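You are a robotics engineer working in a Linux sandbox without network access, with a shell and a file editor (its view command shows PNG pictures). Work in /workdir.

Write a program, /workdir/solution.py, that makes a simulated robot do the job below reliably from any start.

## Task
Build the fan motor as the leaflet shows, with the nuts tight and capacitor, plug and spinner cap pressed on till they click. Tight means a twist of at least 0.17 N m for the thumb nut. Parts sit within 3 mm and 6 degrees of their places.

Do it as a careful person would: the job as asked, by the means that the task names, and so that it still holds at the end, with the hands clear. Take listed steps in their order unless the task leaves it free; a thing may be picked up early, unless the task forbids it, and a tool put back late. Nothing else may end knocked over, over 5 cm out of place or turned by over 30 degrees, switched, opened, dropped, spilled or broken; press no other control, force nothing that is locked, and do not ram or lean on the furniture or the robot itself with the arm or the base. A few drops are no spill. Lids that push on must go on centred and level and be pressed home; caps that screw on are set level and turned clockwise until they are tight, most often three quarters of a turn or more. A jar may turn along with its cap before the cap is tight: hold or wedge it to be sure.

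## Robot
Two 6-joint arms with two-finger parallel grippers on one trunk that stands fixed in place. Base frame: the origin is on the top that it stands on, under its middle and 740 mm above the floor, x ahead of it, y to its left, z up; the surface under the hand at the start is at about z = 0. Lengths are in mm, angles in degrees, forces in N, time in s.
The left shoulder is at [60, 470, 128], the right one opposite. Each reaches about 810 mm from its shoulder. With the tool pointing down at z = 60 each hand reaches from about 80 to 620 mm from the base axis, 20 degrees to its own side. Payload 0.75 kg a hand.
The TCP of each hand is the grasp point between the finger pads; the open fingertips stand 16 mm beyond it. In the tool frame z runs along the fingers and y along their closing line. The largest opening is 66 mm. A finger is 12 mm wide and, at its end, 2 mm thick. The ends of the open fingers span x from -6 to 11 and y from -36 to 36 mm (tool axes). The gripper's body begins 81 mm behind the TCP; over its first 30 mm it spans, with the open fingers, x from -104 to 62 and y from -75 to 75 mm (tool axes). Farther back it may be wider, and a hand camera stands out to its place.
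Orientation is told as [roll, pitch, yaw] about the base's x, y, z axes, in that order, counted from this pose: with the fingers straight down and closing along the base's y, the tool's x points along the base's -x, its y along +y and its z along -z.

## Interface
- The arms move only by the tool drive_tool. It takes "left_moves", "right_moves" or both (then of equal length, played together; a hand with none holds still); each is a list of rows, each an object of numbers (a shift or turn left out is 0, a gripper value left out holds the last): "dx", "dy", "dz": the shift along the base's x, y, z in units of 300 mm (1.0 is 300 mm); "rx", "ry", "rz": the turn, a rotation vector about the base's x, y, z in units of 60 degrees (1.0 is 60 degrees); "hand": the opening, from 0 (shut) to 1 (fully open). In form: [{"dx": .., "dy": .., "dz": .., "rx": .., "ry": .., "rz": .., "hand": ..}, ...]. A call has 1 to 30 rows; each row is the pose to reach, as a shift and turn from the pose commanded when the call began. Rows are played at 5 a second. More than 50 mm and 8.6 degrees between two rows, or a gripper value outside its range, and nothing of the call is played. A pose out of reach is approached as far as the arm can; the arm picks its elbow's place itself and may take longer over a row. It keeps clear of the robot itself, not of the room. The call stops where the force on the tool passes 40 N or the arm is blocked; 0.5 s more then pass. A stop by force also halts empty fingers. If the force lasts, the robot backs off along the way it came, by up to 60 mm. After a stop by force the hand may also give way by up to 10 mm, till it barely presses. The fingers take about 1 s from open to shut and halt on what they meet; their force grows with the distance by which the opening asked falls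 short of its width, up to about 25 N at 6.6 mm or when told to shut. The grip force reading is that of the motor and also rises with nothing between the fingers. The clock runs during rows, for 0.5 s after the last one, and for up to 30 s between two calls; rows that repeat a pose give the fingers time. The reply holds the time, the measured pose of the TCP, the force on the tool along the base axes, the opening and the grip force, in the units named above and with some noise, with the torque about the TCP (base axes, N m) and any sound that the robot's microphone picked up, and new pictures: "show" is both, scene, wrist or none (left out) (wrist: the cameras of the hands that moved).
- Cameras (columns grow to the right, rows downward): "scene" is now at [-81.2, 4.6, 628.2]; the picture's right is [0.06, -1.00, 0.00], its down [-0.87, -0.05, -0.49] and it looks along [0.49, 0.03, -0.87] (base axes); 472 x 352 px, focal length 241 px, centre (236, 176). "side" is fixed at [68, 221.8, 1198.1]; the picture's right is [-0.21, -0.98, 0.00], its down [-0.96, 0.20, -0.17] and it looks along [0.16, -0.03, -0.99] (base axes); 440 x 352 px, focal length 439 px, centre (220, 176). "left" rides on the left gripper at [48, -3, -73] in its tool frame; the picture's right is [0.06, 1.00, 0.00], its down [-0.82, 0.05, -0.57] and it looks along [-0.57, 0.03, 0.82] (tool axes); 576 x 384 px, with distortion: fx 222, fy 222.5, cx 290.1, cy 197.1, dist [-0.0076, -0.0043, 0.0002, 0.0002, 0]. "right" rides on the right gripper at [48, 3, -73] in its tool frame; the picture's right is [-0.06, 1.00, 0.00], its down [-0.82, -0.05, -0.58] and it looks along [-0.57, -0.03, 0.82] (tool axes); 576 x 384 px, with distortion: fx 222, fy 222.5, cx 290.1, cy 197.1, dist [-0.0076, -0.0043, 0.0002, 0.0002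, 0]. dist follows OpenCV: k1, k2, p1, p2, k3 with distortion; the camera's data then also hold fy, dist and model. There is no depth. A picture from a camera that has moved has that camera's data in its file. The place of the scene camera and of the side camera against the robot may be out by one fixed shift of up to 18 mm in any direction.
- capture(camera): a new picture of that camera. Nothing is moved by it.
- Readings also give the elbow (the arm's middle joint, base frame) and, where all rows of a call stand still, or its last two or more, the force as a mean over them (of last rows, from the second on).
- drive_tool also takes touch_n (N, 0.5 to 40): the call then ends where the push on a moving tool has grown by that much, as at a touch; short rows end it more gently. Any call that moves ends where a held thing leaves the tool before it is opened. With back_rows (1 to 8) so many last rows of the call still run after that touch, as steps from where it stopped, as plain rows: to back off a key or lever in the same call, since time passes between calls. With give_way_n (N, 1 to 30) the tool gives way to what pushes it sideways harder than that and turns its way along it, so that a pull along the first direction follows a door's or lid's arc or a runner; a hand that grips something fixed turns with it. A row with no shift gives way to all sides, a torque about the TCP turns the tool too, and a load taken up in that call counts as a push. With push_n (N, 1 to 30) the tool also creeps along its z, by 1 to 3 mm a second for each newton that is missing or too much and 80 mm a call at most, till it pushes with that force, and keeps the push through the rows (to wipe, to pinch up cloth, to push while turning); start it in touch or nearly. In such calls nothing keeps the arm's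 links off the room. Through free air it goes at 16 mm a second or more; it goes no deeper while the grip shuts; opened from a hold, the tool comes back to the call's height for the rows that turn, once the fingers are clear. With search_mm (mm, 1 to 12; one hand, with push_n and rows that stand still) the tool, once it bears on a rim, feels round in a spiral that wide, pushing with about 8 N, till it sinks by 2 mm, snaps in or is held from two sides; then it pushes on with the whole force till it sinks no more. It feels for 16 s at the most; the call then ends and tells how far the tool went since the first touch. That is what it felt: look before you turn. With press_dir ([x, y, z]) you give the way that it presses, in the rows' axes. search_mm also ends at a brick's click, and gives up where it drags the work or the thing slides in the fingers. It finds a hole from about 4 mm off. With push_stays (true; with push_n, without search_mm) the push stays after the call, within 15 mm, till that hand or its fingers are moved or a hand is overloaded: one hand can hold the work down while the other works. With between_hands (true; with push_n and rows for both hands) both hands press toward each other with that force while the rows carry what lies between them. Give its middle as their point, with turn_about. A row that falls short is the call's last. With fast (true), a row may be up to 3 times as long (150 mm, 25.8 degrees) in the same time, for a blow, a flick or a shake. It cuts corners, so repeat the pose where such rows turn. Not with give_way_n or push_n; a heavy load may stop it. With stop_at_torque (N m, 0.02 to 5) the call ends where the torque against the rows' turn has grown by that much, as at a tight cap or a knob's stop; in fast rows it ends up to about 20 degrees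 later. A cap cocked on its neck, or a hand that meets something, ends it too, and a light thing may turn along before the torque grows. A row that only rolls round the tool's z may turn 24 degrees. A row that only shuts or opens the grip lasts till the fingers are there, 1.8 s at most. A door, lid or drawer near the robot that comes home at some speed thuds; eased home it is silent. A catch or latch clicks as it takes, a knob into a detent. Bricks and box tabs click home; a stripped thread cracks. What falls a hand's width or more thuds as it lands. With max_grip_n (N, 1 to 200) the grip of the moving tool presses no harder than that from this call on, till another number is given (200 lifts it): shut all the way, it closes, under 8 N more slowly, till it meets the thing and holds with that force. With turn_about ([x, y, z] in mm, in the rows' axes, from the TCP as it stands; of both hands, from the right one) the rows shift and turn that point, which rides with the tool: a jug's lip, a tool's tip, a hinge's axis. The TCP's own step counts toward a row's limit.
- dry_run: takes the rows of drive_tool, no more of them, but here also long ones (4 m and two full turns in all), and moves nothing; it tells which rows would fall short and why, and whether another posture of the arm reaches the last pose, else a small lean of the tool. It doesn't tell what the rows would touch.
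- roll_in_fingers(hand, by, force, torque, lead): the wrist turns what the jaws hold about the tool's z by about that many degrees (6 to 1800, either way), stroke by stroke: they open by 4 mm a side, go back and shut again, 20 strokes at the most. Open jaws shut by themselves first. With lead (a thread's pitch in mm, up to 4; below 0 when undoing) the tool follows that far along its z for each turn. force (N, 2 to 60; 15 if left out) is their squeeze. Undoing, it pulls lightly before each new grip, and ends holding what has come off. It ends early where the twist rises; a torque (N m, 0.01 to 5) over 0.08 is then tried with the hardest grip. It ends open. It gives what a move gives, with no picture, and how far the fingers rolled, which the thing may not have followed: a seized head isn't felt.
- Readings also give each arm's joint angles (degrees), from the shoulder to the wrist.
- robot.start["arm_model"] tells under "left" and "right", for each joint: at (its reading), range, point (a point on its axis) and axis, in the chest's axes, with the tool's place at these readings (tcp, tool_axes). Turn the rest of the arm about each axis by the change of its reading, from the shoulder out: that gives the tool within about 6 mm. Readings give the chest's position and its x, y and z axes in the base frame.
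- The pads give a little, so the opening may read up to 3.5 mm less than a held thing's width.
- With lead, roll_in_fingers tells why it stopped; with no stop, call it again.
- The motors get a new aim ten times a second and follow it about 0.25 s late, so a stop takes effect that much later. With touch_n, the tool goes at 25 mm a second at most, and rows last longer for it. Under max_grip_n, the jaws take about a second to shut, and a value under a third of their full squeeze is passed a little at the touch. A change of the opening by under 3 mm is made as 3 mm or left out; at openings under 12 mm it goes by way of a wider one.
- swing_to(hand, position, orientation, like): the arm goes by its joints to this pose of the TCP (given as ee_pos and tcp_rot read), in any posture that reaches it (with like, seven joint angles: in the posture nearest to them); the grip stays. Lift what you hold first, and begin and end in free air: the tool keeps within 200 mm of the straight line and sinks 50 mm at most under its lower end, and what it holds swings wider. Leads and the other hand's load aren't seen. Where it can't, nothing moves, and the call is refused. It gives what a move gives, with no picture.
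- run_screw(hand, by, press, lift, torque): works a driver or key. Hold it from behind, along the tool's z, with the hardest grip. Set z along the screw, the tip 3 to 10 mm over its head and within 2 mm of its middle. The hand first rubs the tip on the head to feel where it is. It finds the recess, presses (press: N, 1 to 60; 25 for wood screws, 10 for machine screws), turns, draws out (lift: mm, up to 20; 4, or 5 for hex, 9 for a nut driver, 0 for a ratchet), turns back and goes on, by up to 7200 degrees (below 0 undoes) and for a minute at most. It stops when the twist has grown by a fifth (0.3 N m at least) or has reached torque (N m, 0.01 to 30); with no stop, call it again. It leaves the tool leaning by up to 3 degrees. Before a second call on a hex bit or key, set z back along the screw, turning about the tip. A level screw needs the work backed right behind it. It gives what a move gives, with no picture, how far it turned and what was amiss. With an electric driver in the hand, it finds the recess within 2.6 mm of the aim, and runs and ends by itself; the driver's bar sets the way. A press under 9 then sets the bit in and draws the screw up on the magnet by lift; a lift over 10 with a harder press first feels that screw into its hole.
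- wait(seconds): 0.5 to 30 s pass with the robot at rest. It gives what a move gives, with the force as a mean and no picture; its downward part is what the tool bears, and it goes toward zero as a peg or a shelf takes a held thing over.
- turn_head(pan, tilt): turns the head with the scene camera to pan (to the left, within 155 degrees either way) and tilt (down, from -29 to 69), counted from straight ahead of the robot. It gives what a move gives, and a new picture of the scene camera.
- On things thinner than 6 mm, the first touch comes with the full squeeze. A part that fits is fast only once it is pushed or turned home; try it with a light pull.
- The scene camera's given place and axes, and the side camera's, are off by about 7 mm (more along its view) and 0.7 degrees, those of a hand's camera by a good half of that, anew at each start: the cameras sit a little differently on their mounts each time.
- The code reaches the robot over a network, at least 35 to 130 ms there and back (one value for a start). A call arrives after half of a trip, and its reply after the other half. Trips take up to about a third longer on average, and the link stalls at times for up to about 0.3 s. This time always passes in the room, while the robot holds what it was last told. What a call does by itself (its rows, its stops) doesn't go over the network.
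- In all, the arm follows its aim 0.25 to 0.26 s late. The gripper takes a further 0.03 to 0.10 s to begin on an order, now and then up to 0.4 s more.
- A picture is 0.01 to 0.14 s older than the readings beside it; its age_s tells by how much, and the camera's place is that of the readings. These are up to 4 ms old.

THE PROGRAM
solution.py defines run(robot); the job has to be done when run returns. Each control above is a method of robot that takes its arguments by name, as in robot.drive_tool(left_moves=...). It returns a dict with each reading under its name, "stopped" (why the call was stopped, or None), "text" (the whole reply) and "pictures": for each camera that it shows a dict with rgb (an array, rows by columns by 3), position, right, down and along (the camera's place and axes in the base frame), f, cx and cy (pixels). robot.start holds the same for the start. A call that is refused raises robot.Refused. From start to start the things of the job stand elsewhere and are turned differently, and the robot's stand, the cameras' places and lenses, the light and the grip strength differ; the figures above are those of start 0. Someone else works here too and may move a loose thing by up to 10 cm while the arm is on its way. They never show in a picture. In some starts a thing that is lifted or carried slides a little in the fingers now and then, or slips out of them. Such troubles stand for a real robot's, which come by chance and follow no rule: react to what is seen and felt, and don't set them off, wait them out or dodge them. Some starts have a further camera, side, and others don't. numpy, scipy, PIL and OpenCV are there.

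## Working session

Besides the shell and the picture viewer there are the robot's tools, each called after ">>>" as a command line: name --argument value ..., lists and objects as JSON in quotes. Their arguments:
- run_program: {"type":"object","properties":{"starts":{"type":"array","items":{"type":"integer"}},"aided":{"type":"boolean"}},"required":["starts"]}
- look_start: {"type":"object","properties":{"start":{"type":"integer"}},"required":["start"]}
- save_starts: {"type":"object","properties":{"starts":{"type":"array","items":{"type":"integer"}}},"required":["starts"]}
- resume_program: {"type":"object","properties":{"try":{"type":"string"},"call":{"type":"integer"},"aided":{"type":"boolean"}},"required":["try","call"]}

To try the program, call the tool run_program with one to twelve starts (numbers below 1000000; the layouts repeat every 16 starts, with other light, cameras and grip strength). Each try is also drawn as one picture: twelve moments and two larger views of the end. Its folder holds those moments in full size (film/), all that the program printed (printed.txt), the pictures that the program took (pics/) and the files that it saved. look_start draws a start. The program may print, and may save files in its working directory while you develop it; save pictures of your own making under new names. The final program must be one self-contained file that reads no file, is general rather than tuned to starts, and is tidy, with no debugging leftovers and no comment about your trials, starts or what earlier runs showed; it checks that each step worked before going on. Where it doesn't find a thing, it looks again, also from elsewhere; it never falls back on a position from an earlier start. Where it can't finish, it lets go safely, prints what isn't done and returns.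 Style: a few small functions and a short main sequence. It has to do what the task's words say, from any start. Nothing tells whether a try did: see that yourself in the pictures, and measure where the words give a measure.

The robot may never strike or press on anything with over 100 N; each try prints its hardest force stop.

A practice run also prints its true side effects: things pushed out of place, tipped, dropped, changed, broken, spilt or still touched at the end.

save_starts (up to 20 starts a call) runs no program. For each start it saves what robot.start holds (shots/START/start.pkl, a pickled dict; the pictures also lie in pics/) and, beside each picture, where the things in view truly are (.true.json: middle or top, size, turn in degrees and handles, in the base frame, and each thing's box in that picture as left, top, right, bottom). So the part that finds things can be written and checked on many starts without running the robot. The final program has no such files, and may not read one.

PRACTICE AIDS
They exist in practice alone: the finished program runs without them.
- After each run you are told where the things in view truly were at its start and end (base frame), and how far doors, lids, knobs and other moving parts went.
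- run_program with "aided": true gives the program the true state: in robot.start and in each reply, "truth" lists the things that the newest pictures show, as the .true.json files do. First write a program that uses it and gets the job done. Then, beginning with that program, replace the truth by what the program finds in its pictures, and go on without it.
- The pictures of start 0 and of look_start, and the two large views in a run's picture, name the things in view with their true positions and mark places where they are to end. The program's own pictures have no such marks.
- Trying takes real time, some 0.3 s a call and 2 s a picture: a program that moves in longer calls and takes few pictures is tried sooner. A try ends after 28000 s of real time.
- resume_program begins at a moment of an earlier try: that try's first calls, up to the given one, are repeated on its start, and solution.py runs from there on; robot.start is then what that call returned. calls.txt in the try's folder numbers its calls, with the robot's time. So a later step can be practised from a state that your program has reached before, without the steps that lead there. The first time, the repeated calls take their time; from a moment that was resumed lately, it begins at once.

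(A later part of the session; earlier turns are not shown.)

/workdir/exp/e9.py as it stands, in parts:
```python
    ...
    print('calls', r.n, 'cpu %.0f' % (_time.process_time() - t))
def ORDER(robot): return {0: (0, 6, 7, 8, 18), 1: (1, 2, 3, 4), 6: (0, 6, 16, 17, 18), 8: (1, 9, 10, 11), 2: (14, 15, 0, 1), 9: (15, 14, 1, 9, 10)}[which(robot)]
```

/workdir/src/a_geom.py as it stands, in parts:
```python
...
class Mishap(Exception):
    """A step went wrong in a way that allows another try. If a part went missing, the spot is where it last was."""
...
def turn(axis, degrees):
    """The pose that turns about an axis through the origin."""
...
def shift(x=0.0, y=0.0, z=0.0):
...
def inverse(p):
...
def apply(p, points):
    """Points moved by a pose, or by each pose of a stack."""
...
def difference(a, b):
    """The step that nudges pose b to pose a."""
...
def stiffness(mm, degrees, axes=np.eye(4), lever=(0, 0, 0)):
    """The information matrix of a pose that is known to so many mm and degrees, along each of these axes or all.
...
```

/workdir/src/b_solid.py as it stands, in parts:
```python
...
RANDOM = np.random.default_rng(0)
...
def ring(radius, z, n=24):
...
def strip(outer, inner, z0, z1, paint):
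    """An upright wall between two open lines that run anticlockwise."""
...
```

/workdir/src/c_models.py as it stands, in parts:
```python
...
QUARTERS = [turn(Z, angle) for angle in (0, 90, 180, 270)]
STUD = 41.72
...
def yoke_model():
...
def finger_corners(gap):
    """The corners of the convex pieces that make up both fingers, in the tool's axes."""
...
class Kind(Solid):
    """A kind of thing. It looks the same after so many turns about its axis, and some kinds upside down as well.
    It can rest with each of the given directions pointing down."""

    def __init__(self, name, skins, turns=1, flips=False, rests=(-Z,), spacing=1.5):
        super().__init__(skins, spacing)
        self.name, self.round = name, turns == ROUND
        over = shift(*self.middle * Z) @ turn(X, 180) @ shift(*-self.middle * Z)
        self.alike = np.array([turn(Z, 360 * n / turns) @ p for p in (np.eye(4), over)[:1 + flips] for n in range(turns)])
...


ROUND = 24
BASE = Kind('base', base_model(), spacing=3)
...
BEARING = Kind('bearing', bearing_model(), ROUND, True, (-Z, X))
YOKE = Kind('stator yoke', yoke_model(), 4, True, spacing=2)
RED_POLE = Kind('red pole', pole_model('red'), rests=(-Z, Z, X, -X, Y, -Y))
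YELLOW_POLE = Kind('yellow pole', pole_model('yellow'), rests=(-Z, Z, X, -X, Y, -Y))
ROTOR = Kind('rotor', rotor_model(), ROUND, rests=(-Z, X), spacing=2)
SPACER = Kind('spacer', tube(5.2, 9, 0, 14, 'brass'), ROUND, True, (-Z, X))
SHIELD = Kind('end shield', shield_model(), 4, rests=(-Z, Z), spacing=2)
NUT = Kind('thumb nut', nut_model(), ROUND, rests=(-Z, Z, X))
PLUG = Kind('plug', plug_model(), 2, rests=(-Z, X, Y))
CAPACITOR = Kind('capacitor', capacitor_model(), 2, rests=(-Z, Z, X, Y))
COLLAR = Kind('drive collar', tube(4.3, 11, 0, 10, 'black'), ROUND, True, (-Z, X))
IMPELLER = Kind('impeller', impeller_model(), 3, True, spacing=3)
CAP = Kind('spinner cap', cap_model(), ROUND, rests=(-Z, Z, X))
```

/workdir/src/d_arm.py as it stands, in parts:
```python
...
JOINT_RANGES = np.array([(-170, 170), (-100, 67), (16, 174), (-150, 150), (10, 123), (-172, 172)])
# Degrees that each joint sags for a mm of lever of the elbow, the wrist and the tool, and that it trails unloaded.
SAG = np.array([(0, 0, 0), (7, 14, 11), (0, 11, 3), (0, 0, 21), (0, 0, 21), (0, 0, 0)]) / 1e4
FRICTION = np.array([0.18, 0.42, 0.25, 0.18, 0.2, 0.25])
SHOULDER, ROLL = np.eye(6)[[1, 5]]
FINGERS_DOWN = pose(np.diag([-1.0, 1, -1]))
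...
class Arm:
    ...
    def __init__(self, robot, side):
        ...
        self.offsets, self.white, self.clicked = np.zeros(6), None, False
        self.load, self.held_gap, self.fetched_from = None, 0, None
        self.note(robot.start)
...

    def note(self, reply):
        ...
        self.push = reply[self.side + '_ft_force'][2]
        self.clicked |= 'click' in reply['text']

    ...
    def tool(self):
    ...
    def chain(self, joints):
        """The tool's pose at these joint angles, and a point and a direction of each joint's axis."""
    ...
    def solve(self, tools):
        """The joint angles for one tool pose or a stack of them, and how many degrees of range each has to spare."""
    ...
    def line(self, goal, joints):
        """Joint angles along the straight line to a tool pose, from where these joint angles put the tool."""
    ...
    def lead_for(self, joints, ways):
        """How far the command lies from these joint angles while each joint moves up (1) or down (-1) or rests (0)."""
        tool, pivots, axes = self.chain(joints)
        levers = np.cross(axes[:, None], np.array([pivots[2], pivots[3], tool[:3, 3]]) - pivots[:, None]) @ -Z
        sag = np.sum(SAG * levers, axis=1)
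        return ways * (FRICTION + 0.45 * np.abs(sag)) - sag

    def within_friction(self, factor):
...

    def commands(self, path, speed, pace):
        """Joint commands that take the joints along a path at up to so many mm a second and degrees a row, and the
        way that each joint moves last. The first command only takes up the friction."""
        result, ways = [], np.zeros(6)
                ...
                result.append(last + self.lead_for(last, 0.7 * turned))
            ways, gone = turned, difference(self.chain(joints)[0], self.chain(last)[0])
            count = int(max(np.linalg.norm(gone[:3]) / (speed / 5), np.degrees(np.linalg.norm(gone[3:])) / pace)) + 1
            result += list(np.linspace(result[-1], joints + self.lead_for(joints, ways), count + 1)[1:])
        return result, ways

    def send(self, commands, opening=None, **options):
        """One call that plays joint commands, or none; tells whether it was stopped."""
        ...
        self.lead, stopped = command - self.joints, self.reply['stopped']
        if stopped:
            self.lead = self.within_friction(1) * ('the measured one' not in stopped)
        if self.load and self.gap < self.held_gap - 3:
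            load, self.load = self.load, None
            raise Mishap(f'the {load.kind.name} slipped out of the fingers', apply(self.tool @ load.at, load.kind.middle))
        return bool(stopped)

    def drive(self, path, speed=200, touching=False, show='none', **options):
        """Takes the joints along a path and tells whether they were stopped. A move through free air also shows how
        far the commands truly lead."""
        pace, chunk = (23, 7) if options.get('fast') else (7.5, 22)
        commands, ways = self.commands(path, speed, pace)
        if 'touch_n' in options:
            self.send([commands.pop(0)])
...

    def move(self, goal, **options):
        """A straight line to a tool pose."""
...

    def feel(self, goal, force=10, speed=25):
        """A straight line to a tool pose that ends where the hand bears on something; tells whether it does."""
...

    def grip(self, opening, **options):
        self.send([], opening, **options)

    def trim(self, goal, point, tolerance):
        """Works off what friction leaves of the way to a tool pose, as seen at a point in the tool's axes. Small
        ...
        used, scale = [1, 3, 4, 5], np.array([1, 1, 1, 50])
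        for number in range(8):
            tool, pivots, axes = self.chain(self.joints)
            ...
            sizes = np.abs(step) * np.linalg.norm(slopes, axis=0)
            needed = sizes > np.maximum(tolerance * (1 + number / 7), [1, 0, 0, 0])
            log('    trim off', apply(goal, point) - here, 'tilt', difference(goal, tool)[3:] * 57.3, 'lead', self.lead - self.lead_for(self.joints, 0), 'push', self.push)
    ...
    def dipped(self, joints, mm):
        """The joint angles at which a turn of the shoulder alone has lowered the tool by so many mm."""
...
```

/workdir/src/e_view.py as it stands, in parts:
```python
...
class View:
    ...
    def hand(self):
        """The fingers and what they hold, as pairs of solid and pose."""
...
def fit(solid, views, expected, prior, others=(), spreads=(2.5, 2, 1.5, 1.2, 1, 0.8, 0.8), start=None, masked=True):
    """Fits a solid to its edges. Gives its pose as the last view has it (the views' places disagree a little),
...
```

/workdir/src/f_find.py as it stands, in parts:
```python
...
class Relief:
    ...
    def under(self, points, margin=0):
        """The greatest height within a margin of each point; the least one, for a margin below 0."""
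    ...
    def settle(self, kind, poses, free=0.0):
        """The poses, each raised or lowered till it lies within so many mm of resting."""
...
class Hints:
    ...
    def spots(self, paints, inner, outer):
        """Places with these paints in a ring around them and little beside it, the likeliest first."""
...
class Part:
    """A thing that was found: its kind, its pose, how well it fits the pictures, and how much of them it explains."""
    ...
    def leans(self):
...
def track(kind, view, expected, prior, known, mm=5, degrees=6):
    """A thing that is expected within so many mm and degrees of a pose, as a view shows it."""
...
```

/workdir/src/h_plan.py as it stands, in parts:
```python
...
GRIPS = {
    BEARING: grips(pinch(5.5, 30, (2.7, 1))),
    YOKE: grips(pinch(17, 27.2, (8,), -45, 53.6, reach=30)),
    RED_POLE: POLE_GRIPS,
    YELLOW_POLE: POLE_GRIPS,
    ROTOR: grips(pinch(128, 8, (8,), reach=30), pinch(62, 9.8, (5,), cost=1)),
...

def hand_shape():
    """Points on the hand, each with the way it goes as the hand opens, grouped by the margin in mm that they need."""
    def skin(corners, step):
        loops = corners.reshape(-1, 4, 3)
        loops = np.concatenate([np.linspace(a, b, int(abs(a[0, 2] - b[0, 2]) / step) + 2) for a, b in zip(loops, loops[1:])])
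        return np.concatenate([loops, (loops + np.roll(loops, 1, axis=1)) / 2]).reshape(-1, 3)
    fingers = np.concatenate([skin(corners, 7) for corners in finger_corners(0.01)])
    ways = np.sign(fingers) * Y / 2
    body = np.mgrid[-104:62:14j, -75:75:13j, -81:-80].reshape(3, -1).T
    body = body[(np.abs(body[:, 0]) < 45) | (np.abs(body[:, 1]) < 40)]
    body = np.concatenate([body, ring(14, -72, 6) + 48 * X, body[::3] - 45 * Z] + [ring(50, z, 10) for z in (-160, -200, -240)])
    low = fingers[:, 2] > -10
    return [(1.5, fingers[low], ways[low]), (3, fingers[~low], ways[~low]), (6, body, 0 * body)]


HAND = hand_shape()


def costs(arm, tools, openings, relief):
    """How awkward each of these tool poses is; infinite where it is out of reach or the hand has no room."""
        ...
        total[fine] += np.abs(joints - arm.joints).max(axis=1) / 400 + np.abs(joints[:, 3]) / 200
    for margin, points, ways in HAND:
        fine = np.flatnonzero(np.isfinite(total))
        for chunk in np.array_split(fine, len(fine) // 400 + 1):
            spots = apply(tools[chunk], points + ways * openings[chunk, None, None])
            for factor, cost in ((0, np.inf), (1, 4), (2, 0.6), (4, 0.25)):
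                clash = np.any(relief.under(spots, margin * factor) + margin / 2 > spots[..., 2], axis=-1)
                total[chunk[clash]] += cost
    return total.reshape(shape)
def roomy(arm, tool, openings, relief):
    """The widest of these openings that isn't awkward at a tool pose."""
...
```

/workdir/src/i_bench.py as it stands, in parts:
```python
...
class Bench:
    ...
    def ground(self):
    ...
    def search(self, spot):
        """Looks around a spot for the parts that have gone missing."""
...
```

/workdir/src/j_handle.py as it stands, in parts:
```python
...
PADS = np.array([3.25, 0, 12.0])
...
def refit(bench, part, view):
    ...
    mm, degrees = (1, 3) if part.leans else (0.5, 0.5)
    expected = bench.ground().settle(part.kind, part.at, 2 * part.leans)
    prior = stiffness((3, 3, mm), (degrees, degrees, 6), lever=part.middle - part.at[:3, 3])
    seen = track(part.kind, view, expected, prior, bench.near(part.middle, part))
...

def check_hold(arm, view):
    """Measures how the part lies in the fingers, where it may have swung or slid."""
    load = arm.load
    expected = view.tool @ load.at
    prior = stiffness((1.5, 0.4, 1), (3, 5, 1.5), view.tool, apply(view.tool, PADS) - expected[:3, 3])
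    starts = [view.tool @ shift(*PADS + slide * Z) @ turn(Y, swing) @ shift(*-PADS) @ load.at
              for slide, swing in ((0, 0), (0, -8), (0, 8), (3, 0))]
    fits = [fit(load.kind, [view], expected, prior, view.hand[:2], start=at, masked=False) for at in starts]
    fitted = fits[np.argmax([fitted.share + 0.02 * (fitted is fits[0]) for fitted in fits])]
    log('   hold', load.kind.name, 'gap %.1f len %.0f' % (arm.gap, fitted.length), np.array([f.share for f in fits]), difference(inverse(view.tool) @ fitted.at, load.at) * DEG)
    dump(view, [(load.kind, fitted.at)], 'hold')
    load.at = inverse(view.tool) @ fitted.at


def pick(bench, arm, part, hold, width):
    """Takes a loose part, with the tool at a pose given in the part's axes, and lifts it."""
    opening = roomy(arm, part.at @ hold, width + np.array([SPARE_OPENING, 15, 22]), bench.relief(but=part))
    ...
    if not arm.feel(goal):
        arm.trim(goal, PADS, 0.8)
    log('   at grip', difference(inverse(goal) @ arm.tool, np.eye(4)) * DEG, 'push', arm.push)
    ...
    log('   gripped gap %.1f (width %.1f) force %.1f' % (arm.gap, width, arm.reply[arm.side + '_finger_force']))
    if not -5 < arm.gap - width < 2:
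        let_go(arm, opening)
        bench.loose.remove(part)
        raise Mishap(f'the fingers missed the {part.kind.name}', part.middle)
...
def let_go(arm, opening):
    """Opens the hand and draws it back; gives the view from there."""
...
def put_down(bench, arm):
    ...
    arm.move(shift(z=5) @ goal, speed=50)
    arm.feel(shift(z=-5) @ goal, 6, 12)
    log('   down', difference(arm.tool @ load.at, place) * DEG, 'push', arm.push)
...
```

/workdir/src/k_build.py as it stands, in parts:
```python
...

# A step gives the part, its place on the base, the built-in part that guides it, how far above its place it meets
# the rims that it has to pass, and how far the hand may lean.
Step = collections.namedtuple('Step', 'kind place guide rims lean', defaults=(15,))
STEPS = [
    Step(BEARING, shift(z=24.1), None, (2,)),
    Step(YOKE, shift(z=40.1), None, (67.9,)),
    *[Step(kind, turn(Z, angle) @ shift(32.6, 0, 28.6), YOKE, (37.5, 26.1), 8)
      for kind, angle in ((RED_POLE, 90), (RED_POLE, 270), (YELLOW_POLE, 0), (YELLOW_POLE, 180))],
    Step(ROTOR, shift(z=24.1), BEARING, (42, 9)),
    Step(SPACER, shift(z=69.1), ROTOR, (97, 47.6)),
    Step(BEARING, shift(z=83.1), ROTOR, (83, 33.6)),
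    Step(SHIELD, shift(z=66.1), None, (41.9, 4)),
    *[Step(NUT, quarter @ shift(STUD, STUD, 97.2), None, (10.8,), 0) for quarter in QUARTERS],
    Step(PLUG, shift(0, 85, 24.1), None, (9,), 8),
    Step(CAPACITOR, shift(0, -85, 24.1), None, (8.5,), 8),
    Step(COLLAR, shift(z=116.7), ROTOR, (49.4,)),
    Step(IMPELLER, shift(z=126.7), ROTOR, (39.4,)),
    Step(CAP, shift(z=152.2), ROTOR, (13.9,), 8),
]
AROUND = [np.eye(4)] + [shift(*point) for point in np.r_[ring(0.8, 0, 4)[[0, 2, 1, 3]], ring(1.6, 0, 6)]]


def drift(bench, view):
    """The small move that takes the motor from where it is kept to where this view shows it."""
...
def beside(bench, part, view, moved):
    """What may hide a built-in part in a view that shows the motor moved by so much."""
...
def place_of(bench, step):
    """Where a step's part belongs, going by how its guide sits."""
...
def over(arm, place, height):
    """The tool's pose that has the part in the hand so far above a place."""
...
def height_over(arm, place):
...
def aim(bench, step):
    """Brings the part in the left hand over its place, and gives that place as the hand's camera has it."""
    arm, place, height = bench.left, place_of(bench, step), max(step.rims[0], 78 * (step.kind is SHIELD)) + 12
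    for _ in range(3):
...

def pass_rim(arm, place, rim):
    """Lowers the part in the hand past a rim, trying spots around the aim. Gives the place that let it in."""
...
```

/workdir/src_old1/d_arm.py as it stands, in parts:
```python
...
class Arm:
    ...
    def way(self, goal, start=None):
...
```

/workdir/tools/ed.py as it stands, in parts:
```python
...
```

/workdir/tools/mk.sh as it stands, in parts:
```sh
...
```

```bash
cd /workdir; python3 - <<'E'
import cv2,numpy as np
ims=[cv2.imread(f'runs/011_start0/d_{n:03d}_{t}.jpg')[40:360,100:300] for n,t in ((16,'refit'),(17,'hold'),(18,'hold'),(20,'refit'),(21,'hold'),(22,'hold'),(25,'built'))]
cv2.imwrite('view/a.png',cv2.resize(np.hstack(ims),None,fx=1.4,fy=1.4,interpolation=cv2.INTER_CUBIC))
E
cat tools/logs.py tools/dev.py | head -60
```

```text
from dev import *
def loadlog(run):
    f=open(f'/workdir/runs/{run}/log.pkl','rb'); L=[]
    while True:
        try: L.append(pickle.load(f))
        except (EOFError,pickle.UnpicklingError): break
    for cam in ('left','right','scene','side'):
        fs=sorted(glob.glob(f'/workdir/runs/{run}/pics/*_{cam}.png'),key=lambda f:int(os.path.basename(f).split('_')[0]))
        ps=[l[2]['pictures'][cam] for l in L if cam in l[2]['pictures']]
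        for p,f in zip(ps,fs): p['file']=f
    return L
def withrgb(p): return dict(p,rgb=np.ascontiguousarray(cv2.imread(p['file'])[...,::-1]))
def full(o): return dict(o,pictures={k:withrgb(p) for k,p in o['pictures'].items() if 'file' in p})
class Stub:
    def __init__(s,L): s.start=L[0][2]
import os; os.environ['OPENBLAS_NUM_THREADS']='1'
import sys,pickle,json,glob,time
sys.path.insert(0,'/workdir/tools')
OFFLINE=True
for f in sorted(glob.glob('/workdir/src/*.py')): exec(compile(open(f).read(),f,'exec'))
exec(compile(open('/workdir/tools/devlog.py').read(),'devlog.py','exec'))
from mont import mont
np.set_printoptions(precision=2,suppress=True,linewidth=200)
cv2.setNumThreads(1)
DEG=np.array([1,1,1,57.2958,57.2958,57.2958])
def draw(view,items,scale=2,crop=None,gain=1.3,colours=((0,255,0),(255,0,255),(0,255,255),(255,255,0)),others=(),centre=None,masked=True,labels=None):
    im=cv2.resize(cv2.convertScaleAbs(view.image[...,::-1],alpha=gain),None,fx=scale,fy=scale,interpolation=cv2.INTER_CUBIC); U=[]
    for k,(s,a) in enumerate(items):
        idx=view.outline(s,a,[o for j,o in enumerate(items) if j!=k]+list(others),masked)[0]; uv=(view.project(apply(a,s.points[idx]))+0.5)*scale-0.5; U.append(uv)
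        for u,v in uv: cv2.circle(im,(int(u*16),int(v*16)),int(4*scale**.7),colours[k%len(colours)],-1,cv2.LINE_AA,4)
    if crop:
        U=U[0]; c=(view.project(centre)*scale if centre is not None else (U.min(0)+U.max(0))/2 if len(U) else np.array([288,192])*scale); w=int(crop*scale)
        im=cv2.getRectSubPix(im,(w,w),(float(round(c[0]))+.5*(w%2==0),float(round(c[1]))+.5*(w%2==0)))
    im=np.ascontiguousarray(im[::-1,::-1])
    for (s,a),l in zip(items,labels or []):
        u,v=view.project(apply(a,s.middle))*scale; cv2.putText(im,l,(int(im.shape[1]-u)+8,int(im.shape[0]-v)-8),cv2.FONT_HERSHEY_SIMPLEX,.42,(255,255,255),1)
    return im
def dimfit(make,D,free,sights,spreads=(2,2,1.5,1.5,1,1,.8,.8),spacing=1.5,prior=None,dsig=1.0,masked=True):
    # sights: list of [views, pose, others]
    D=dict(D); D0=dict(D); n=len(free); prior=stiffness(20,10) if prior is None else prior; A0=[s[1] for s in sights]
    for sg in spreads:
        sol=Solid(make(D),spacing); dP=[]
        for k in free:
            for e in (1e-4,-1e-4):
                P=Solid(make({**D,k:D[k]+e}),spacing).points
                if len(P)==len(sol.points): break
            dP.append((P-sol.points)/e)
        N=n+6*len(sights); H=np.zeros((N,N)); b=np.zeros(N); H[:n,:n]=np.eye(n)/dsig**2; b[:n]=[(D0[k]-D[k])/dsig**2 for k in free]; st=[]
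        for v,(views,at,others) in enumerate(sights):
            s=slice(n+6*v,n+6*v+6); H[s,s]+=prior; b[s]+=prior@difference(A0[v],at); cols=np.r_[0:n,n+6*v:n+6*v+6]
            for view in views:
                idx,paints=view.outline(sol,at,others,masked)
                if len(idx)==0: continue
                P=apply(at,sol.points[idx]); uv,nn,ln=view.lines(P,sol.tangents[idx]@at[:3,:3].T); off,w=view.match(uv,nn,paints,sg)
                Q=apply(inverse(view.at),P); m=nn*view.lens[0,0]/Q[:,2:]; g=np.c_[m,-(m*Q[:,:2]).sum(1)/Q[:,2]]@view.at[:3,:3].T
                J=np.c_[np.array([np.sum(g*(d[idx]@at[:3,:3].T),1) for d in dP]).T.reshape(len(idx),n),g,np.cross(P-at[:3,3],g)]; ww=w*ln.clip(0,3)/3/sg**2
                H[np.ix_(cols,cols)]+=J.T@(J*ww[:,None]); b[cols]+=J.T@(ww*off); st.append((w.mean(),np.sqrt((w*off**2).sum()/w.sum())))
        x=np.linalg.solve(H,b)
        for i,k in enumerate(free): D[k]+=x[i]
        for v in range(len(sights)): sights[v][1]=nudged(sights[v][1],x[n+6*v:n+6*v+6])
```

View /workdir/view/a.png

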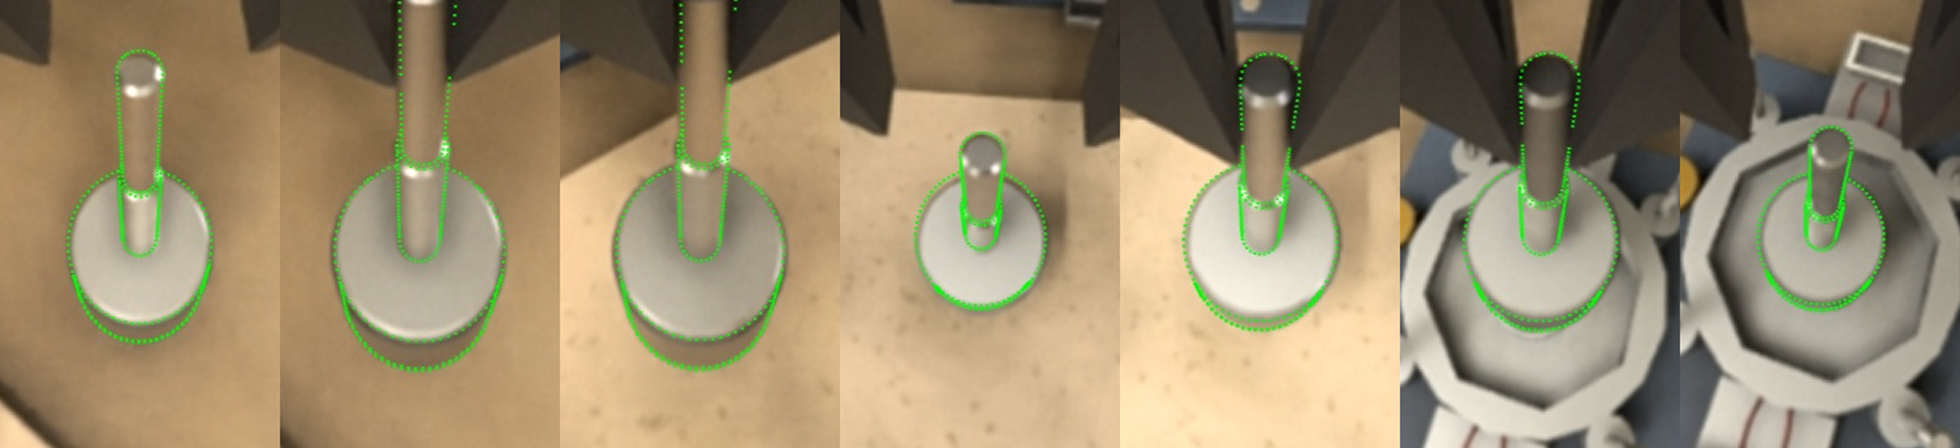

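```bash
cd /workdir; cat > tools/trims.py <<'E'
import re,sys,glob,numpy as np
np.set_printoptions(precision=2,suppress=True,linewidth=200)
G={}
for f in glob.glob(f'/workdir/runs/{sys.argv[1]}_start*/dev.txt'):
    cur=[]; kind=''
    for l in open(f):
        if 'STEP' in l: kind=l.split('STEP')[1].split('cpu')[0].split(None,1)[1].strip()
        m=re.search(r'trim off \[([^\]]*)\]',l)
        if m: cur.append(np.array(m.group(1).split(),float))
        elif cur and 'STOP' not in l:
            tag='grip' if 'at grip' in l else 'heavy' if kind in('stator yoke','rotor') else 'light'
            G.setdefault(tag,[]).append(cur); cur=[]
for k,v in G.items():
    print(k,len(v),'iters',np.bincount([len(c) for c in v]))
    for i in range(6):
        e=np.array([c[i] for c in v if len(c)>i])
        if len(e): print('  ',i,len(e),'lat median %.2f p90 %.2f'%tuple(np.percentile(np.hypot(*e[:,:2].T),[50,90])),'z mean %.2f sd %.2f'%(e[:,2].mean(),e[:,2].std()))
E
python3 tools/trims.py 011; grep -v "trim" runs/011_start9/dev.txt | sed -n '1,70p' | grep "spot\|q " | sed 's/  */ /g; s/\[ /[/g' | cut -c1-110 | head -62
```

```text
grip 40 iters [ 0 11  8 10  3  1  2  1  4]
   0 40 lat median 1.00 p90 3.86 z mean -2.92 sd 7.22
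   1 29 lat median 1.12 p90 9.70 z mean -2.91 sd 7.86
   2 21 lat median 1.26 p90 19.53 z mean -3.89 sd 8.52
   3 11 lat median 2.45 p90 20.08 z mean -7.70 sd 10.50
   4 8 lat median 3.13 p90 20.33 z mean -9.49 sd 11.31
   5 7 lat median 1.33 p90 20.29 z mean -10.49 sd 11.70
heavy 65 iters [ 0  1  0  8 11  6  9  2 28]
   0 65 lat median 1.71 p90 2.65 z mean 1.35 sd 1.38
   1 64 lat median 1.14 p90 1.77 z mean 0.75 sd 1.64
   2 64 lat median 0.73 p90 1.42 z mean 0.41 sd 1.43
   3 56 lat median 0.82 p90 1.72 z mean 0.03 sd 1.04
   4 45 lat median 0.68 p90 1.74 z mean -0.16 sd 0.97
   5 39 lat median 0.97 p90 1.40 z mean -0.07 sd 1.04
light 42 iters [0 3 4 9 7 4 4 2 9]
   0 42 lat median 1.04 p90 2.57 z mean 0.60 sd 1.69
   1 39 lat median 0.88 p90 1.67 z mean 0.19 sd 1.18
   2 35 lat median 0.72 p90 1.60 z mean -0.37 sd 0.82
   3 26 lat median 0.61 p90 1.55 z mean -0.56 sd 0.81
   4 19 lat median 0.97 p90 1.77 z mean -0.50 sd 0.93
   5 15 lat median 0.99 p90 1.49 z mean -0.74 sd 0.73
[25 102s] spot [279. 537.] impeller q 1.08 ev 290 [267.42 534.12 16.01] tilt 1
[25 102s] spot [84. -408.] stator yoke q 0.21 ev 14 [73.1 -422.48 13.28] tilt 0
[25 102s] spot [117. 450.] stator yoke q 0.14 ev 8 [102.88 438.04 12.9 ] tilt 0
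[25 102s] spot [84. 399.] stator yoke q 0.14 ev 8 [96.91 439.32 12.97] tilt 0
[25 102s] spot [234. 321.] stator yoke q 0.82 ev 300 [232.19 316.77 13.79] tilt 0
[25 102s] spot [372. 306.] end shield q 0.91 ev 476 [372.94 306.9 20.11] tilt 1
[25 102s] spot [204. -174.] rotor q 0.18 ev -1 [202.95 -164.95 82.49] tilt 0
[25 102s] spot [96. -165.] rotor q 0.72 ev 78 [98. -165.68 69.89] tilt 0
[25 102s] spot [138. 120.] rotor q 0.02 ev -7 [156.72 75. 71.12] tilt 0
[25 102s] spot [30. -18.] rotor q 0.37 ev 16 [-9.18 -40.88 71.05] tilt 0
[25 102s] spot [207. 102.] rotor q 0.10 ev -7 [194.89 88.44 21.05] tilt 90
[25 102s] spot [387. 87.] rotor q 0.23 ev 5 [380.29 126.1 30.51] tilt 90
[25 102s] spot [39. 9.] rotor q 0.35 ev 16 [-4.44 -11.14 20.5 ] tilt 90
[86 352s] spot [411. 168.] red pole q 0.67 ev 119 [412.16 166.36 25.36] tilt 0
[86 352s] spot [171. -24.] red pole q 0.81 ev 176 [175.92 -21.49 36.83] tilt 0
[86 352s] spot [423. 153.] red pole q 0.74 ev 137 [411.97 166.62 25.43] tilt 0
[86 352s] spot [201. -12.] red pole q 0.63 ev 120 [175.91 -21.73 37.17] tilt 0
[86 352s] spot [150. 69.] red pole q 0.38 ev 44 [148.31 74.15 25.07] tilt 180
[86 352s] spot [405. 192.] red pole q 0.68 ev 123 [412.16 166.36 25.37] tilt 0
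[86 352s] spot [150. 87.] red pole q 0.41 ev 50 [148.27 74.01 25.16] tilt 180
[86 352s] spot [426. 192.] red pole q 0.67 ev 119 [412.16 166.36 25.37] tilt 0
[86 352s] spot [351. -339.] thumb nut q 0.63 ev 61 [351.42 -337.28 7.28] tilt 180
[86 352s] spot [291. -93.] thumb nut q 0.76 ev 89 [294.34 -92.69 20.52] tilt 180
[86 352s] spot [489. -141.] thumb nut q 0.70 ev 73 [488.74 -139.64 6.7 ] tilt 180
[86 352s] spot [339. -237.] thumb nut q 0.63 ev 59 [340.39 -236.7 19.46] tilt 180
[86 352s] spot [111. -309.] yellow pole q 1.02 ev 379 [105.26 -288.5 13.53] tilt 90
[86 352s] spot [258. 99.] spacer q 0.80 ev 69 [257.02 100.58 17.16] tilt 0
[86 352s] spot [150. 69.] yellow pole q 0.77 ev 166 [148.89 74.24 24.73] tilt 0
[86 352s] spot [504. -141.] thumb nut q 0.68 ev 68 [488.69 -139.74 6.77] tilt 180
[86 352s] spot [273. 102.] spacer q 0.80 ev 67 [257.01 100.59 17.16] tilt 0
[86 352s] spot [354. -237.] thumb nut q 0.61 ev 56 [340.62 -236.66 19.32] tilt 180
[86 352s] spot [327. -246.] thumb nut q 0.84 ev 84 [339.52 -237.03 18.34] tilt 0
[86 352s] spot [480. -153.] thumb nut q 0.70 ev 72 [488.71 -139.69 6.77] tilt 180
[86 352s] spot [351. -324.] thumb nut q 0.62 ev 59 [351.35 -338.18 7.05] tilt 180
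[86 352s] spot [135. 123.] bearing q 1.08 ev 340 [136.82 123.06 3.05] tilt 0
[86 352s] spot [384. 87.] plug q 1.05 ev 208 [384.66 84.07 15.48] tilt 90
[86 352s] spot [261. 24.] spinner cap q 1.22 ev 226 [259.4 25.43 12.69] tilt 90
[86 352s] spot [207. 105.] bearing q 0.93 ev 243 [207.42 104.26 4.09] tilt 0
[86 352s] spot [30. -27.] capacitor q 0.39 ev 42 [19.11 -25.43 7.44] tilt 90
[86 352s] spot [450. -243.] drive collar q 0.97 ev 128 [449.72 -241.31 4.06] tilt 0
[86 352s] spot [318. -396.] capacitor q 0.45 ev 55 [317.15 -392.37 18.52] tilt 89
[86 352s] spot [42. -3.] capacitor q 0.45 ev 55 [33.59 5.74 7.69] tilt 90
[86 352s] spot [288. -459.] capacitor q 0.57 ev 103 [279.88 -474.12 14.81] tilt 180
[86 352s] spot [36. 18.] capacitor q 0.52 ev 83 [35.49 3.03 24.27] tilt 41
[86 352s] spot [486. 216.] capacitor q 0.53 ev 80 [505.37 221.85 14.69] tilt 180
[86 352s] spot [267. -465.] capacitor q 0.57 ev 96 [280.65 -476.76 15.43] tilt 180
[86 352s] impeller [267.42 534.12 16.01] q 1.08 tilt 1
[86 352s] stator yoke [232.19 316.77 13.79] q 0.82 tilt 0
[86 352s] end shield [372.94 306.9 20.11] q 0.91 tilt 1
[86 352s] rotor [98. -165.68 69.89] q 0.72 tilt 0
[86 352s] red pole [175.92 -21.49 36.83] q 0.81 tilt 0
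[86 352s] red pole [411.97 166.62 25.43] q 0.74 tilt 0
[86 352s] yellow pole [105.26 -288.5 13.53] q 1.02 tilt 90
[86 352s] yellow pole [148.89 74.24 24.73] q 0.77 tilt 0
[86 352s] thumb nut [294.34 -92.69 20.52] q 0.76 tilt 180
[86 352s] thumb nut [339.52 -237.03 18.34] q 0.84 tilt 0
[86 352s] thumb nut [488.74 -139.64 6.7 ] q 0.70 tilt 180
[86 352s] spacer [257.02 100.58 17.16] q 0.80 tilt 0
[86 352s] thumb nut [351.42 -337.28 7.28] q 0.63 tilt 180
[86 352s] bearing [136.82 123.06 3.05] q 1.08 tilt 0
[86 352s] bearing [207.42 104.26 4.09] q 0.93 tilt 0
[86 352s] spinner cap [259.4 25.43 12.69] q 1.22 tilt 90
```

```bash
cd /workdir; cp -r src src_old3; python3 - <<'E'
import sys; sys.path.insert(0,'tools')
from ed import *
sub('src/d_arm.py',
("""# Degrees that each joint sags for a mm of lever of the elbow, the wrist and the tool, and that it trails unloaded.
SAG = np.array([(0, 0, 0), (7, 14, 11), (0, 11, 3), (0, 0, 21), (0, 0, 21), (0, 0, 0)]) / 1e4
""","""# Degrees that each joint sags for a mm of lever of the elbow, the wrist, the tool and a load of 1 kg, and degrees
# that it trails unloaded.
SAG = np.array([(0, 0, 0, 0), (7, 14, 11, 20), (0, 11, 3, 11), (0, 0, 21, 50), (0, 0, 21, 50), (0, 0, 0, 0)]) / 1e4
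"""),
("SHOULDER, ROLL = np.eye(6)[[1, 5]]","SHOULDER = np.eye(6)[1]"),
("self.load, self.held_gap, self.fetched_from = None, 0, None","self.load, self.held_gap, self.fetched_from, self.shunned = None, 0, None, []"),
("self.clicked |= 'click' in reply['text']","self.clicked |= any(sound in reply.get('heard', '') for sound in ('click', 'snap'))"),
("""        levers = np.cross(axes[:, None], np.array([pivots[2], pivots[3], tool[:3, 3]]) - pivots[:, None]) @ -Z
        sag = np.sum(SAG * levers, axis=1)
""","""        load, mass = (apply(tool, self.load.middle), self.load.kind.mass) if self.load else (tool[:3, 3], 0)
        levers = np.cross(axes[:, None], np.array([pivots[2], pivots[3], tool[:3, 3], load]) - pivots[:, None]) @ -Z
        sag = (SAG * levers) @ [1, 1, 1, mass]
"""),
("""            ways, gone = turned, difference(self.chain(joints)[0], self.chain(last)[0])
            count = int(max(np.linalg.norm(gone[:3]) / (speed / 5), np.degrees(np.linalg.norm(gone[3:])) / pace)) + 1
""","""            ways, gone = turned, difference(self.chain(joints)[0], self.chain(last)[0])
            count = int(max(np.linalg.norm(gone[:3]) / (speed / 5), np.degrees(np.linalg.norm(gone[3:])) / 7.5)) + 1
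"""),
("""    def commands(self, path, speed, pace):
        \"\"\"Joint commands that take the joints along a path at up to so many mm a second and degrees a row, and the
        way that each joint moves last. The first command only takes up the friction.\"\"\"""",
"""    def commands(self, path, speed):
        \"\"\"Joint commands that take the joints along a path at up to so many mm a second, and the way that each
        joint moves last. The first command only takes up the friction.\"\"\""""),
("""        if stopped:
            self.lead = self.within_friction(1) * ('the measured one' not in stopped)
""","""        if stopped or 'push_n' in options:
            self.lead = self.lead_for(self.joints, -0.7 * SHOULDER) * ('the measured one' not in (stopped or ''))
"""),
("apply(self.tool @ load.at, load.kind.middle))","apply(self.tool, load.middle))"),
("""        pace, chunk = (23, 7) if options.get('fast') else (7.5, 22)
        commands, ways = self.commands(path, speed, pace)
""","""        (commands, ways), chunk = self.commands(path, speed), 22
"""))
cut('src/d_arm.py','    def feel(self','    def grip(self','''    def touch(self, goal, force=10, speed=25):
        """A straight line to a tool pose that ends where the hand bears on something; tells whether it does."""
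        return self.move(goal, touching=True, touch_n=force, speed=speed)

    def feel(self, goal):
        """Like touch, but a touch only counts if it comes twice in one place, as friction feels much the same."""
        for _ in range(4):
            before = self.tool
            if not self.touch(goal):
                return False
            if np.linalg.norm((self.tool - before)[:3, 3]) < 2.5:
                break
        return True

    def seek(self, way, width, force):
        """Feels for the opening near where the load bears on a rim, and pushes on into it."""
        self.send([], push_n=force, search_mm=width, press_dir=way.tolist())

''')
sub('src/d_arm.py',("for number in range(8):","for number in range(tries):"),("def trim(self, goal, point, tolerance):","def trim(self, goal, point, tolerance, tries=3):"),
("tolerance * (1 + number / 7)","tolerance * (1 + number / 4)"))
sub('src/c_models.py',
("""    It can rest with each of the given directions pointing down.\"\"\"

    def __init__(self, name, skins, turns=1, flips=False, rests=(-Z,), spacing=1.5):
        super().__init__(skins, spacing)
        self.name, self.round = name, turns == ROUND
""","""    It can rest with each of the given directions pointing down. A mass is given, in kg, where it matters.\"\"\"

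    def __init__(self, name, skins, turns=1, flips=False, rests=(-Z,), spacing=1.5, mass=0.0):
        super().__init__(skins, spacing)
        self.name, self.round, self.mass = name, turns == ROUND, mass
"""),
("yoke_model(), 4, True, spacing=2)","yoke_model(), 4, True, spacing=2, mass=0.55)"),
("rests=(-Z, X), spacing=2)","rests=(-Z, X), spacing=2, mass=0.45)"))
cut('src/h_plan.py','def hand_shape','HAND = hand','''def hand_shape():
    """Points on the hand, each with the way it goes as the hand opens, in groups. Each group comes with the margins
    in mm that it must keep, all but must, and had better keep."""
    def spaced(corners, step=8):
        lines = [np.linspace(a, b, int(np.linalg.norm(a - b, axis=-1).max() / step) + 2) for a, b in zip(corners, corners[1:])]
        return np.concatenate([line[:-1] for line in lines] + [corners[-1:]])
    loops = [loop for corners in finger_corners(0.01) for loop in spaced(corners.reshape(-1, 4, 3))]
    fingers = np.concatenate([spaced(np.r_[loop, loop[:1]], 8 if loop[0, 2] < -10 else 4)[:-1] for loop in loops])
    ways = np.sign(fingers) * Y / 2
    body = np.mgrid[-104:62:14j, -75:75:13j, -81:-80].reshape(3, -1).T
    body = body[(np.abs(body[:, 0]) < 45) | (np.abs(body[:, 1]) < 40)]
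    edge = body[(body[:, 0] < -100) | (body[:, 0] > 60) | (np.abs(body[:, 1]) > 70)]
    body = np.concatenate([body, ring(15, -68, 8) + 48 * X, *[edge - back * Z for back in (15, 30, 45, 66)]]
                          + [ring(50, z, 10) for z in (-160, -200, -240)])
    low = fingers[:, 2] > -10
    return [((0, 1.5, 3, 6), fingers[low], ways[low]), ((1.5, 3, 6, 12), fingers[~low], ways[~low]), ((6, 9, 12, 24), body, 0 * body)]


''')
sub('src/h_plan.py',("""    for margin, points, ways in HAND:
        fine""","""    for shunned in arm.shunned:
        total += 3 * (np.linalg.norm((tools - shunned)[:, :3] * [80, 80, 80, 1], axis=(1, 2)) < 45)
    for margins, points, ways in HAND:
        fine"""),
("""            for factor, cost in ((0, np.inf), (1, 4), (2, 0.6), (4, 0.25)):
                clash = np.any(relief.under(spots, margin * factor) + margin / 2 > spots[..., 2], axis=-1)
""","""            for margin, cost in zip(margins, (np.inf, 4, 0.6, 0.25)):
                clash = np.any(relief.under(spots, margin) + margins[1] / 2 > spots[..., 2], axis=-1)
"""))
sub('src/j_handle.py',
("    expected = bench.ground().settle(part.kind, part.at, 2 * part.leans)\n","    rested = bench.ground().settle(part.kind, part.at, 2 * part.leans)\n    expected = rested if abs((rested - part.at)[2, 3]) < 3.5 else part.at\n"))
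cut('src/j_handle.py','def check_hold','def pick(','''def check_hold(arm, view):
    """Measures how the part lies in the fingers, where it may have swung or slid. The rotor, which is seen along
    its shaft, shows little of its depth."""
    load = arm.load
    expected = view.tool @ load.at
    prior = stiffness((1.5, 0.4, 0.1 if load.kind is ROTOR else 1), (3, 5, 1.5), view.tool, apply(view.tool, PADS) - expected[:3, 3])
    starts = [view.tool @ shift(*PADS + slide * Z) @ turn(Y, swing) @ shift(*-PADS) @ load.at
              for slide, swing in ((0, 0), (0, -8), (0, 8), (3.5, 0), (7, 0))]
    fits = [fit(load.kind, [view], at, prior, view.hand[:2], masked=False) for at in starts]
    fitted = fits[np.argmax([fitted.share + 0.04 * (fitted is fits[0]) for fitted in fits])]
    log('   hold', load.kind.name, 'gap %.1f len %.0f' % (arm.gap, fitted.length), np.array([f.share for f in fits]), difference(inverse(view.tool) @ fitted.at, load.at) * DEG, off_truth(apply(fitted.at, load.kind.middle)))
    dump(view, [(load.kind, fitted.at)], 'hold')
    load.at = inverse(view.tool) @ fitted.at


''')
sub('src/j_handle.py',("""    if not -5 < arm.gap - width < 2:
""","""    if not -5 < arm.gap - width < 2:
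        arm.shunned.append(goal)
"""),
("    arm.feel(shift(z=-5) @ goal, 6, 12)","    arm.touch(shift(z=-8) @ goal, 6, 12)"),
("arm.trim(goal, PADS, 0.8)","arm.trim(goal, PADS, 0.9)"))
cut('src/k_build.py','# A step gives','def drift','''# A step gives the part, its place on the base, the built-in part that guides it, how far above its place it meets
# the first rim and how far below all others it counts as in, and how far the hand may lean.
Step = collections.namedtuple('Step', 'kind place guide rim slack lean', defaults=(3, 15))
STEPS = [
    Step(BEARING, shift(z=24.1), None, 2, 0.9),
    Step(YOKE, shift(z=40.1), None, 67.9),
    *[Step(kind, turn(Z, angle) @ shift(32.6, 0, 28.6), YOKE, 37.5, lean=8)
      for kind, angle in ((RED_POLE, 90), (RED_POLE, 270), (YELLOW_POLE, 0), (YELLOW_POLE, 180))],
    Step(ROTOR, shift(z=24.1), BEARING, 42, 4),
    Step(SPACER, shift(z=69.1), ROTOR, 97),
    Step(BEARING, shift(z=83.1), ROTOR, 83),
    Step(SHIELD, shift(z=66.1), None, 41.9, 2),
    *[Step(NUT, quarter @ shift(STUD, STUD, 97.2), None, 10.8, 7.5, 0) for quarter in QUARTERS],
    Step(PLUG, shift(0, 85, 24.1), None, 9, 4.5, 8),
    Step(CAPACITOR, shift(0, -85, 24.1), None, 8.5, 4.5, 8),
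    Step(COLLAR, shift(z=116.7), ROTOR, 49.4),
    Step(IMPELLER, shift(z=126.7), ROTOR, 39.4),
    Step(CAP, shift(z=154.2), ROTOR, 11.9, 4.5, 8),
]


''')
cut('src/k_build.py','def pass_rim',None,'''def lower(arm, place, step):
    """Lowers the part in the hand into its place, feeling for the way in where it bears on a rim. The first rim is
    passed by the shoulder alone, whose moves scatter least. Tells whether the part got there."""
    ready = arm.chain(arm.dipped(arm.solve(over(arm, place, step.rim))[0], -3))[0]
    touched = arm.touch(ready)
    if not touched:
        arm.trim(ready, arm.load.at[:3, 3], 0.45)
        log('  over rim', step.rim, off_place(arm, place))
        touched = arm.drive([arm.dipped(arm.joints, height_over(arm, place) - step.rim + 7)], 10, True, touch_n=8)
    log('  dipped', touched, off_place(arm, place))
    for width in (3, 3, 5, 0):
        if not touched:
            aside = (inverse(place) @ arm.tool @ arm.load.at)[:2, 3]
            log('  lowered', arm.touch(over(arm, place @ shift(*aside * 0.6), -8)), off_place(arm, place))
        if height_over(arm, place) < step.slack or arm.clicked or not width:
            return bool(width) or height_over(arm, place) < step.slack
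        arm.seek(-place[:3, 2], width, 10)
        log('  sought', off_place(arm, place), {k: v for k, v in arm.reply.items() if 'went' in k or k in ('stopped', 'heard')}, arm.reply['text'].split('\\n')[-1][:150])
        touched = height_over(arm, place) < step.slack


def press(arm, place):
    """Pushes the part in the hand home, harder each time, till it clicks."""
    for force in (14, 22, 30):
        if not arm.clicked:
            arm.touch(over(arm, place, -12), force, 8)
            log('  pressed', force, off_place(arm, place), arm.reply.get('heard'))
    return arm.clicked


def screw_on(arm, place):
    """Turns the nut in the hand down its stud; tells whether it came tight."""
    arm.load = None
    for _ in range(4):
        arm.note(arm.robot.roll_in_fingers(hand=arm.side, by=900, force=12, torque=0.25, lead=1))
        log('  rolled', (inverse(place) @ arm.tool)[:3, 3], 'roll %.0f gap %.1f' % (arm.joints[5], arm.gap), arm.reply['stopped'], arm.reply.get('heard'), [line for line in arm.reply['text'].split('\\n') if not line.startswith(('left_', 'right_', 'chest', 'head', 'truth'))])
        arm.lead = arm.lead_for(arm.joints, 0)
        if arm.reply['stopped']:
            return True
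    return False


def insert(bench, step):
    """Takes the part in the left hand to its place and fastens it there."""
    arm, kind, relief = bench.left, step.kind, bench.relief()
    tools = place_of(bench, step) @ kind.alike @ inverse(arm.load.at)
    spare = arm.solve(shift(z=step.rim + 15) @ tools)[1]
    awkward = costs(arm, tools, arm.gap + 8, relief).clip(0, 50) + (10 - spare).clip(0) / 5 + 20 * tools[:, 2, 2]
    arm.load.at = arm.load.at @ inverse(kind.alike[awkward.argmin()])
    place = aim(bench, step) @ spoil(step)
    opening, arm.clicked = roomy(arm, over(arm, place, 0), arm.gap + np.array([7, 11, 16]), relief), False
    if not lower(arm, place, step):
        arm.move(shift(z=step.rim + 15 - height_over(arm, place)) @ arm.tool, speed=40)
        raise Mishap(f'the {kind.name} would not go in')
    fast = screw_on(arm, place) if kind is NUT else press(arm, place) if kind in (PLUG, CAPACITOR, CAP) else True
    view = let_go(arm, opening)
    moved, part = drift(bench, view), Part(kind, place_of(bench, step))
    others = beside(bench, part, view, moved)
    tight = track(kind, view, moved @ part.at, stiffness((1, 1, 0.3), 1), others, 1, 1)
    free = track(kind, view, moved @ part.at, stiffness(3, 5), others)
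    dump(view, [(kind, tight.at)], 'built', others)
    nominal = inverse(moved @ bench.fixed[BASE] @ step.place)
    log(' RESULT', kind.name, fast, 'tight q %.2f' % tight.quality, difference(nominal @ tight.at, np.eye(4)) * DEG, 'free q %.2f' % free.quality, difference(nominal @ free.at, np.eye(4)) * DEG, off_truth(part.middle))
    part.at = inverse(moved) @ tight.at
    bench.built.append(part)
''')
sub('src/k_build.py',("max(step.rims[0], 78 * (step.kind is SHIELD)) + 12","max(step.rim, 78 * (step.kind is SHIELD)) + 12"))
open('tools/devlog.py','a').write('''def off_place(arm, place): return f"{difference(inverse(place) @ arm.tool @ arm.load.at, np.eye(4)) * DEG} push {arm.push}"
def off_truth(point):
    T = (getattr(_R, 'last', None) or {}).get('truth') or []
    T = T.get('things', []) if isinstance(T, dict) else T
    if not T: return ''
    t = min(T, key=lambda t: np.linalg.norm(np.subtract(t.get('centre', t.get('top')), point)))
    return f"TRUE {np.subtract(t.get('centre', t.get('top')), point).round(1)} tilt {t.get('tilt')}"
SPOIL = [0]
def spoil(step):
    a = RANDOM.uniform(0, 6.28); log('   spoiled by', SPOIL[0] * np.array([np.cos(a), np.sin(a)])) if SPOIL[0] else None
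    return shift(SPOIL[0] * np.cos(a), SPOIL[0] * np.sin(a))
''')
E
python3 - <<'E'
import sys; sys.path.insert(0,'/workdir/tools')
from q3 import *
print([(m,len(p)) for m,p,w in HAND])
import collections
C=collections.defaultdict(list)
for st in (0,1,2,4,5,6,7,8,9,10,11,12,13,14,15):
    for t in truth(st): C[t['name']].append((st,t.get('tilt')))
for k,v in C.items(): print(k,len(v),[(s,t) for s,t in v if t])
E
```

```text
[((0, 1.5, 3, 6), 96), ((1.5, 3, 6, 12), 444), ((6, 9, 12, 24), 290)]
motor bearing 30 [(1, 21), (4, 28), (8, 21), (14, 35)]
stator yoke 15 []
red wound pole 30 [(2, 90), (12, 90), (14, 90), (14, 90), (15, 90)]
yellow wound pole 30 [(8, 90), (9, 90), (15, 90)]
rotor 15 [(7, 90), (11, 90)]
brass spacer 14 []
front end shield 15 []
drive collar 14 [(7, 90)]
fan impeller 15 []
thumb nut 60 [(2, 50), (4, 90), (10, 90)]
fan capacitor 2 [(5, 90), (14, 90)]
```

```bash
cd /workdir; python3 - <<'E'
import sys; sys.path.insert(0,'tools')
from ed import *
cut('exp/e9.py','def ORDER',None,'''def ORDER(robot):
    order, SPOIL[0] = {0: ((0, 6, 7, 8, 16, 17, 18), 0), 6: ((0, 6, 7, 8), 1.5), 1: ((1, 2, 3, 4, 5), 1.2), 8: ((1, 9, 10, 11), 0), 9: ((1, 9, 10, 11), 1.5),
        2: ((14, 15, 0), 0), 10: ((14, 15, 0), 1.5), 12: ((15, 14, 0, 1), 0)}[which(robot)]
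    return order
''')
E
grep -n "def search\|def roll_in\|def drive_tool" tools/fake.py; tools/mk.sh exp/e9.py; python3 - <<'E'
import sys; sys.path.insert(0,'/workdir/tools')
from q3 import *
L,b,V=calviews('011_start9'); b.bumps=0
for a in b.arms: a.shunned=[]
rel=b.relief()
for n,step in enumerate(STEPS):
    t=time.time(); g=GRIPS[step.kind]; place=place_of(b,step)
    f=costs(b.left,(place@step.kind.alike)[:,None]@g.holds,g.widths+7,b.relief()).min(axis=0)
    f=np.where(g.leans<=step.lean,f,np.inf); print(n,step.kind.name,'%.2f'%f.min(),g.leans[f.argmin()],g.widths[f.argmin()],np.isfinite(f).sum(),'%.1fs'%(time.time()-t))
    b.built.append(Part(step.kind,place))
E
```

```text
41:    def drive_tool(s,show=None,**kw):
0 bearing 0.38 0.0 30 6 0.1s
1 stator yoke 0.37 7.5 27.2 10 0.1s
2 red pole 0.14 0.0 13.2 18 0.1s
3 red pole 0.15 0.0 13.2 18 0.1s
4 yellow pole 0.13 0.0 13.2 18 0.1s
5 yellow pole 0.11 0.0 13.2 18 0.1s
6 rotor 0.11 0.0 8.0 20 0.2s
7 spacer 0.37 0.0 18 10 0.2s
8 bearing 0.12 0.0 30 20 0.2s
9 end shield 0.12 0.0 39.8 10 0.1s
10 thumb nut 0.11 0.0 23 4 0.2s
11 thumb nut 0.10 0.0 23 4 0.2s
12 thumb nut 0.12 0.0 23 4 0.2s
13 thumb nut 0.14 0.0 23 4 0.2s
14 plug 0.37 7.5 24.0 12 0.1s
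15 capacitor 0.20 7.5 38.0 8 0.1s
16 drive collar 0.12 0.0 22 20 0.2s
17 impeller 0.11 0.0 40.6 10 0.1s
18 spinner cap 0.11 0.0 26 12 0.2s
```

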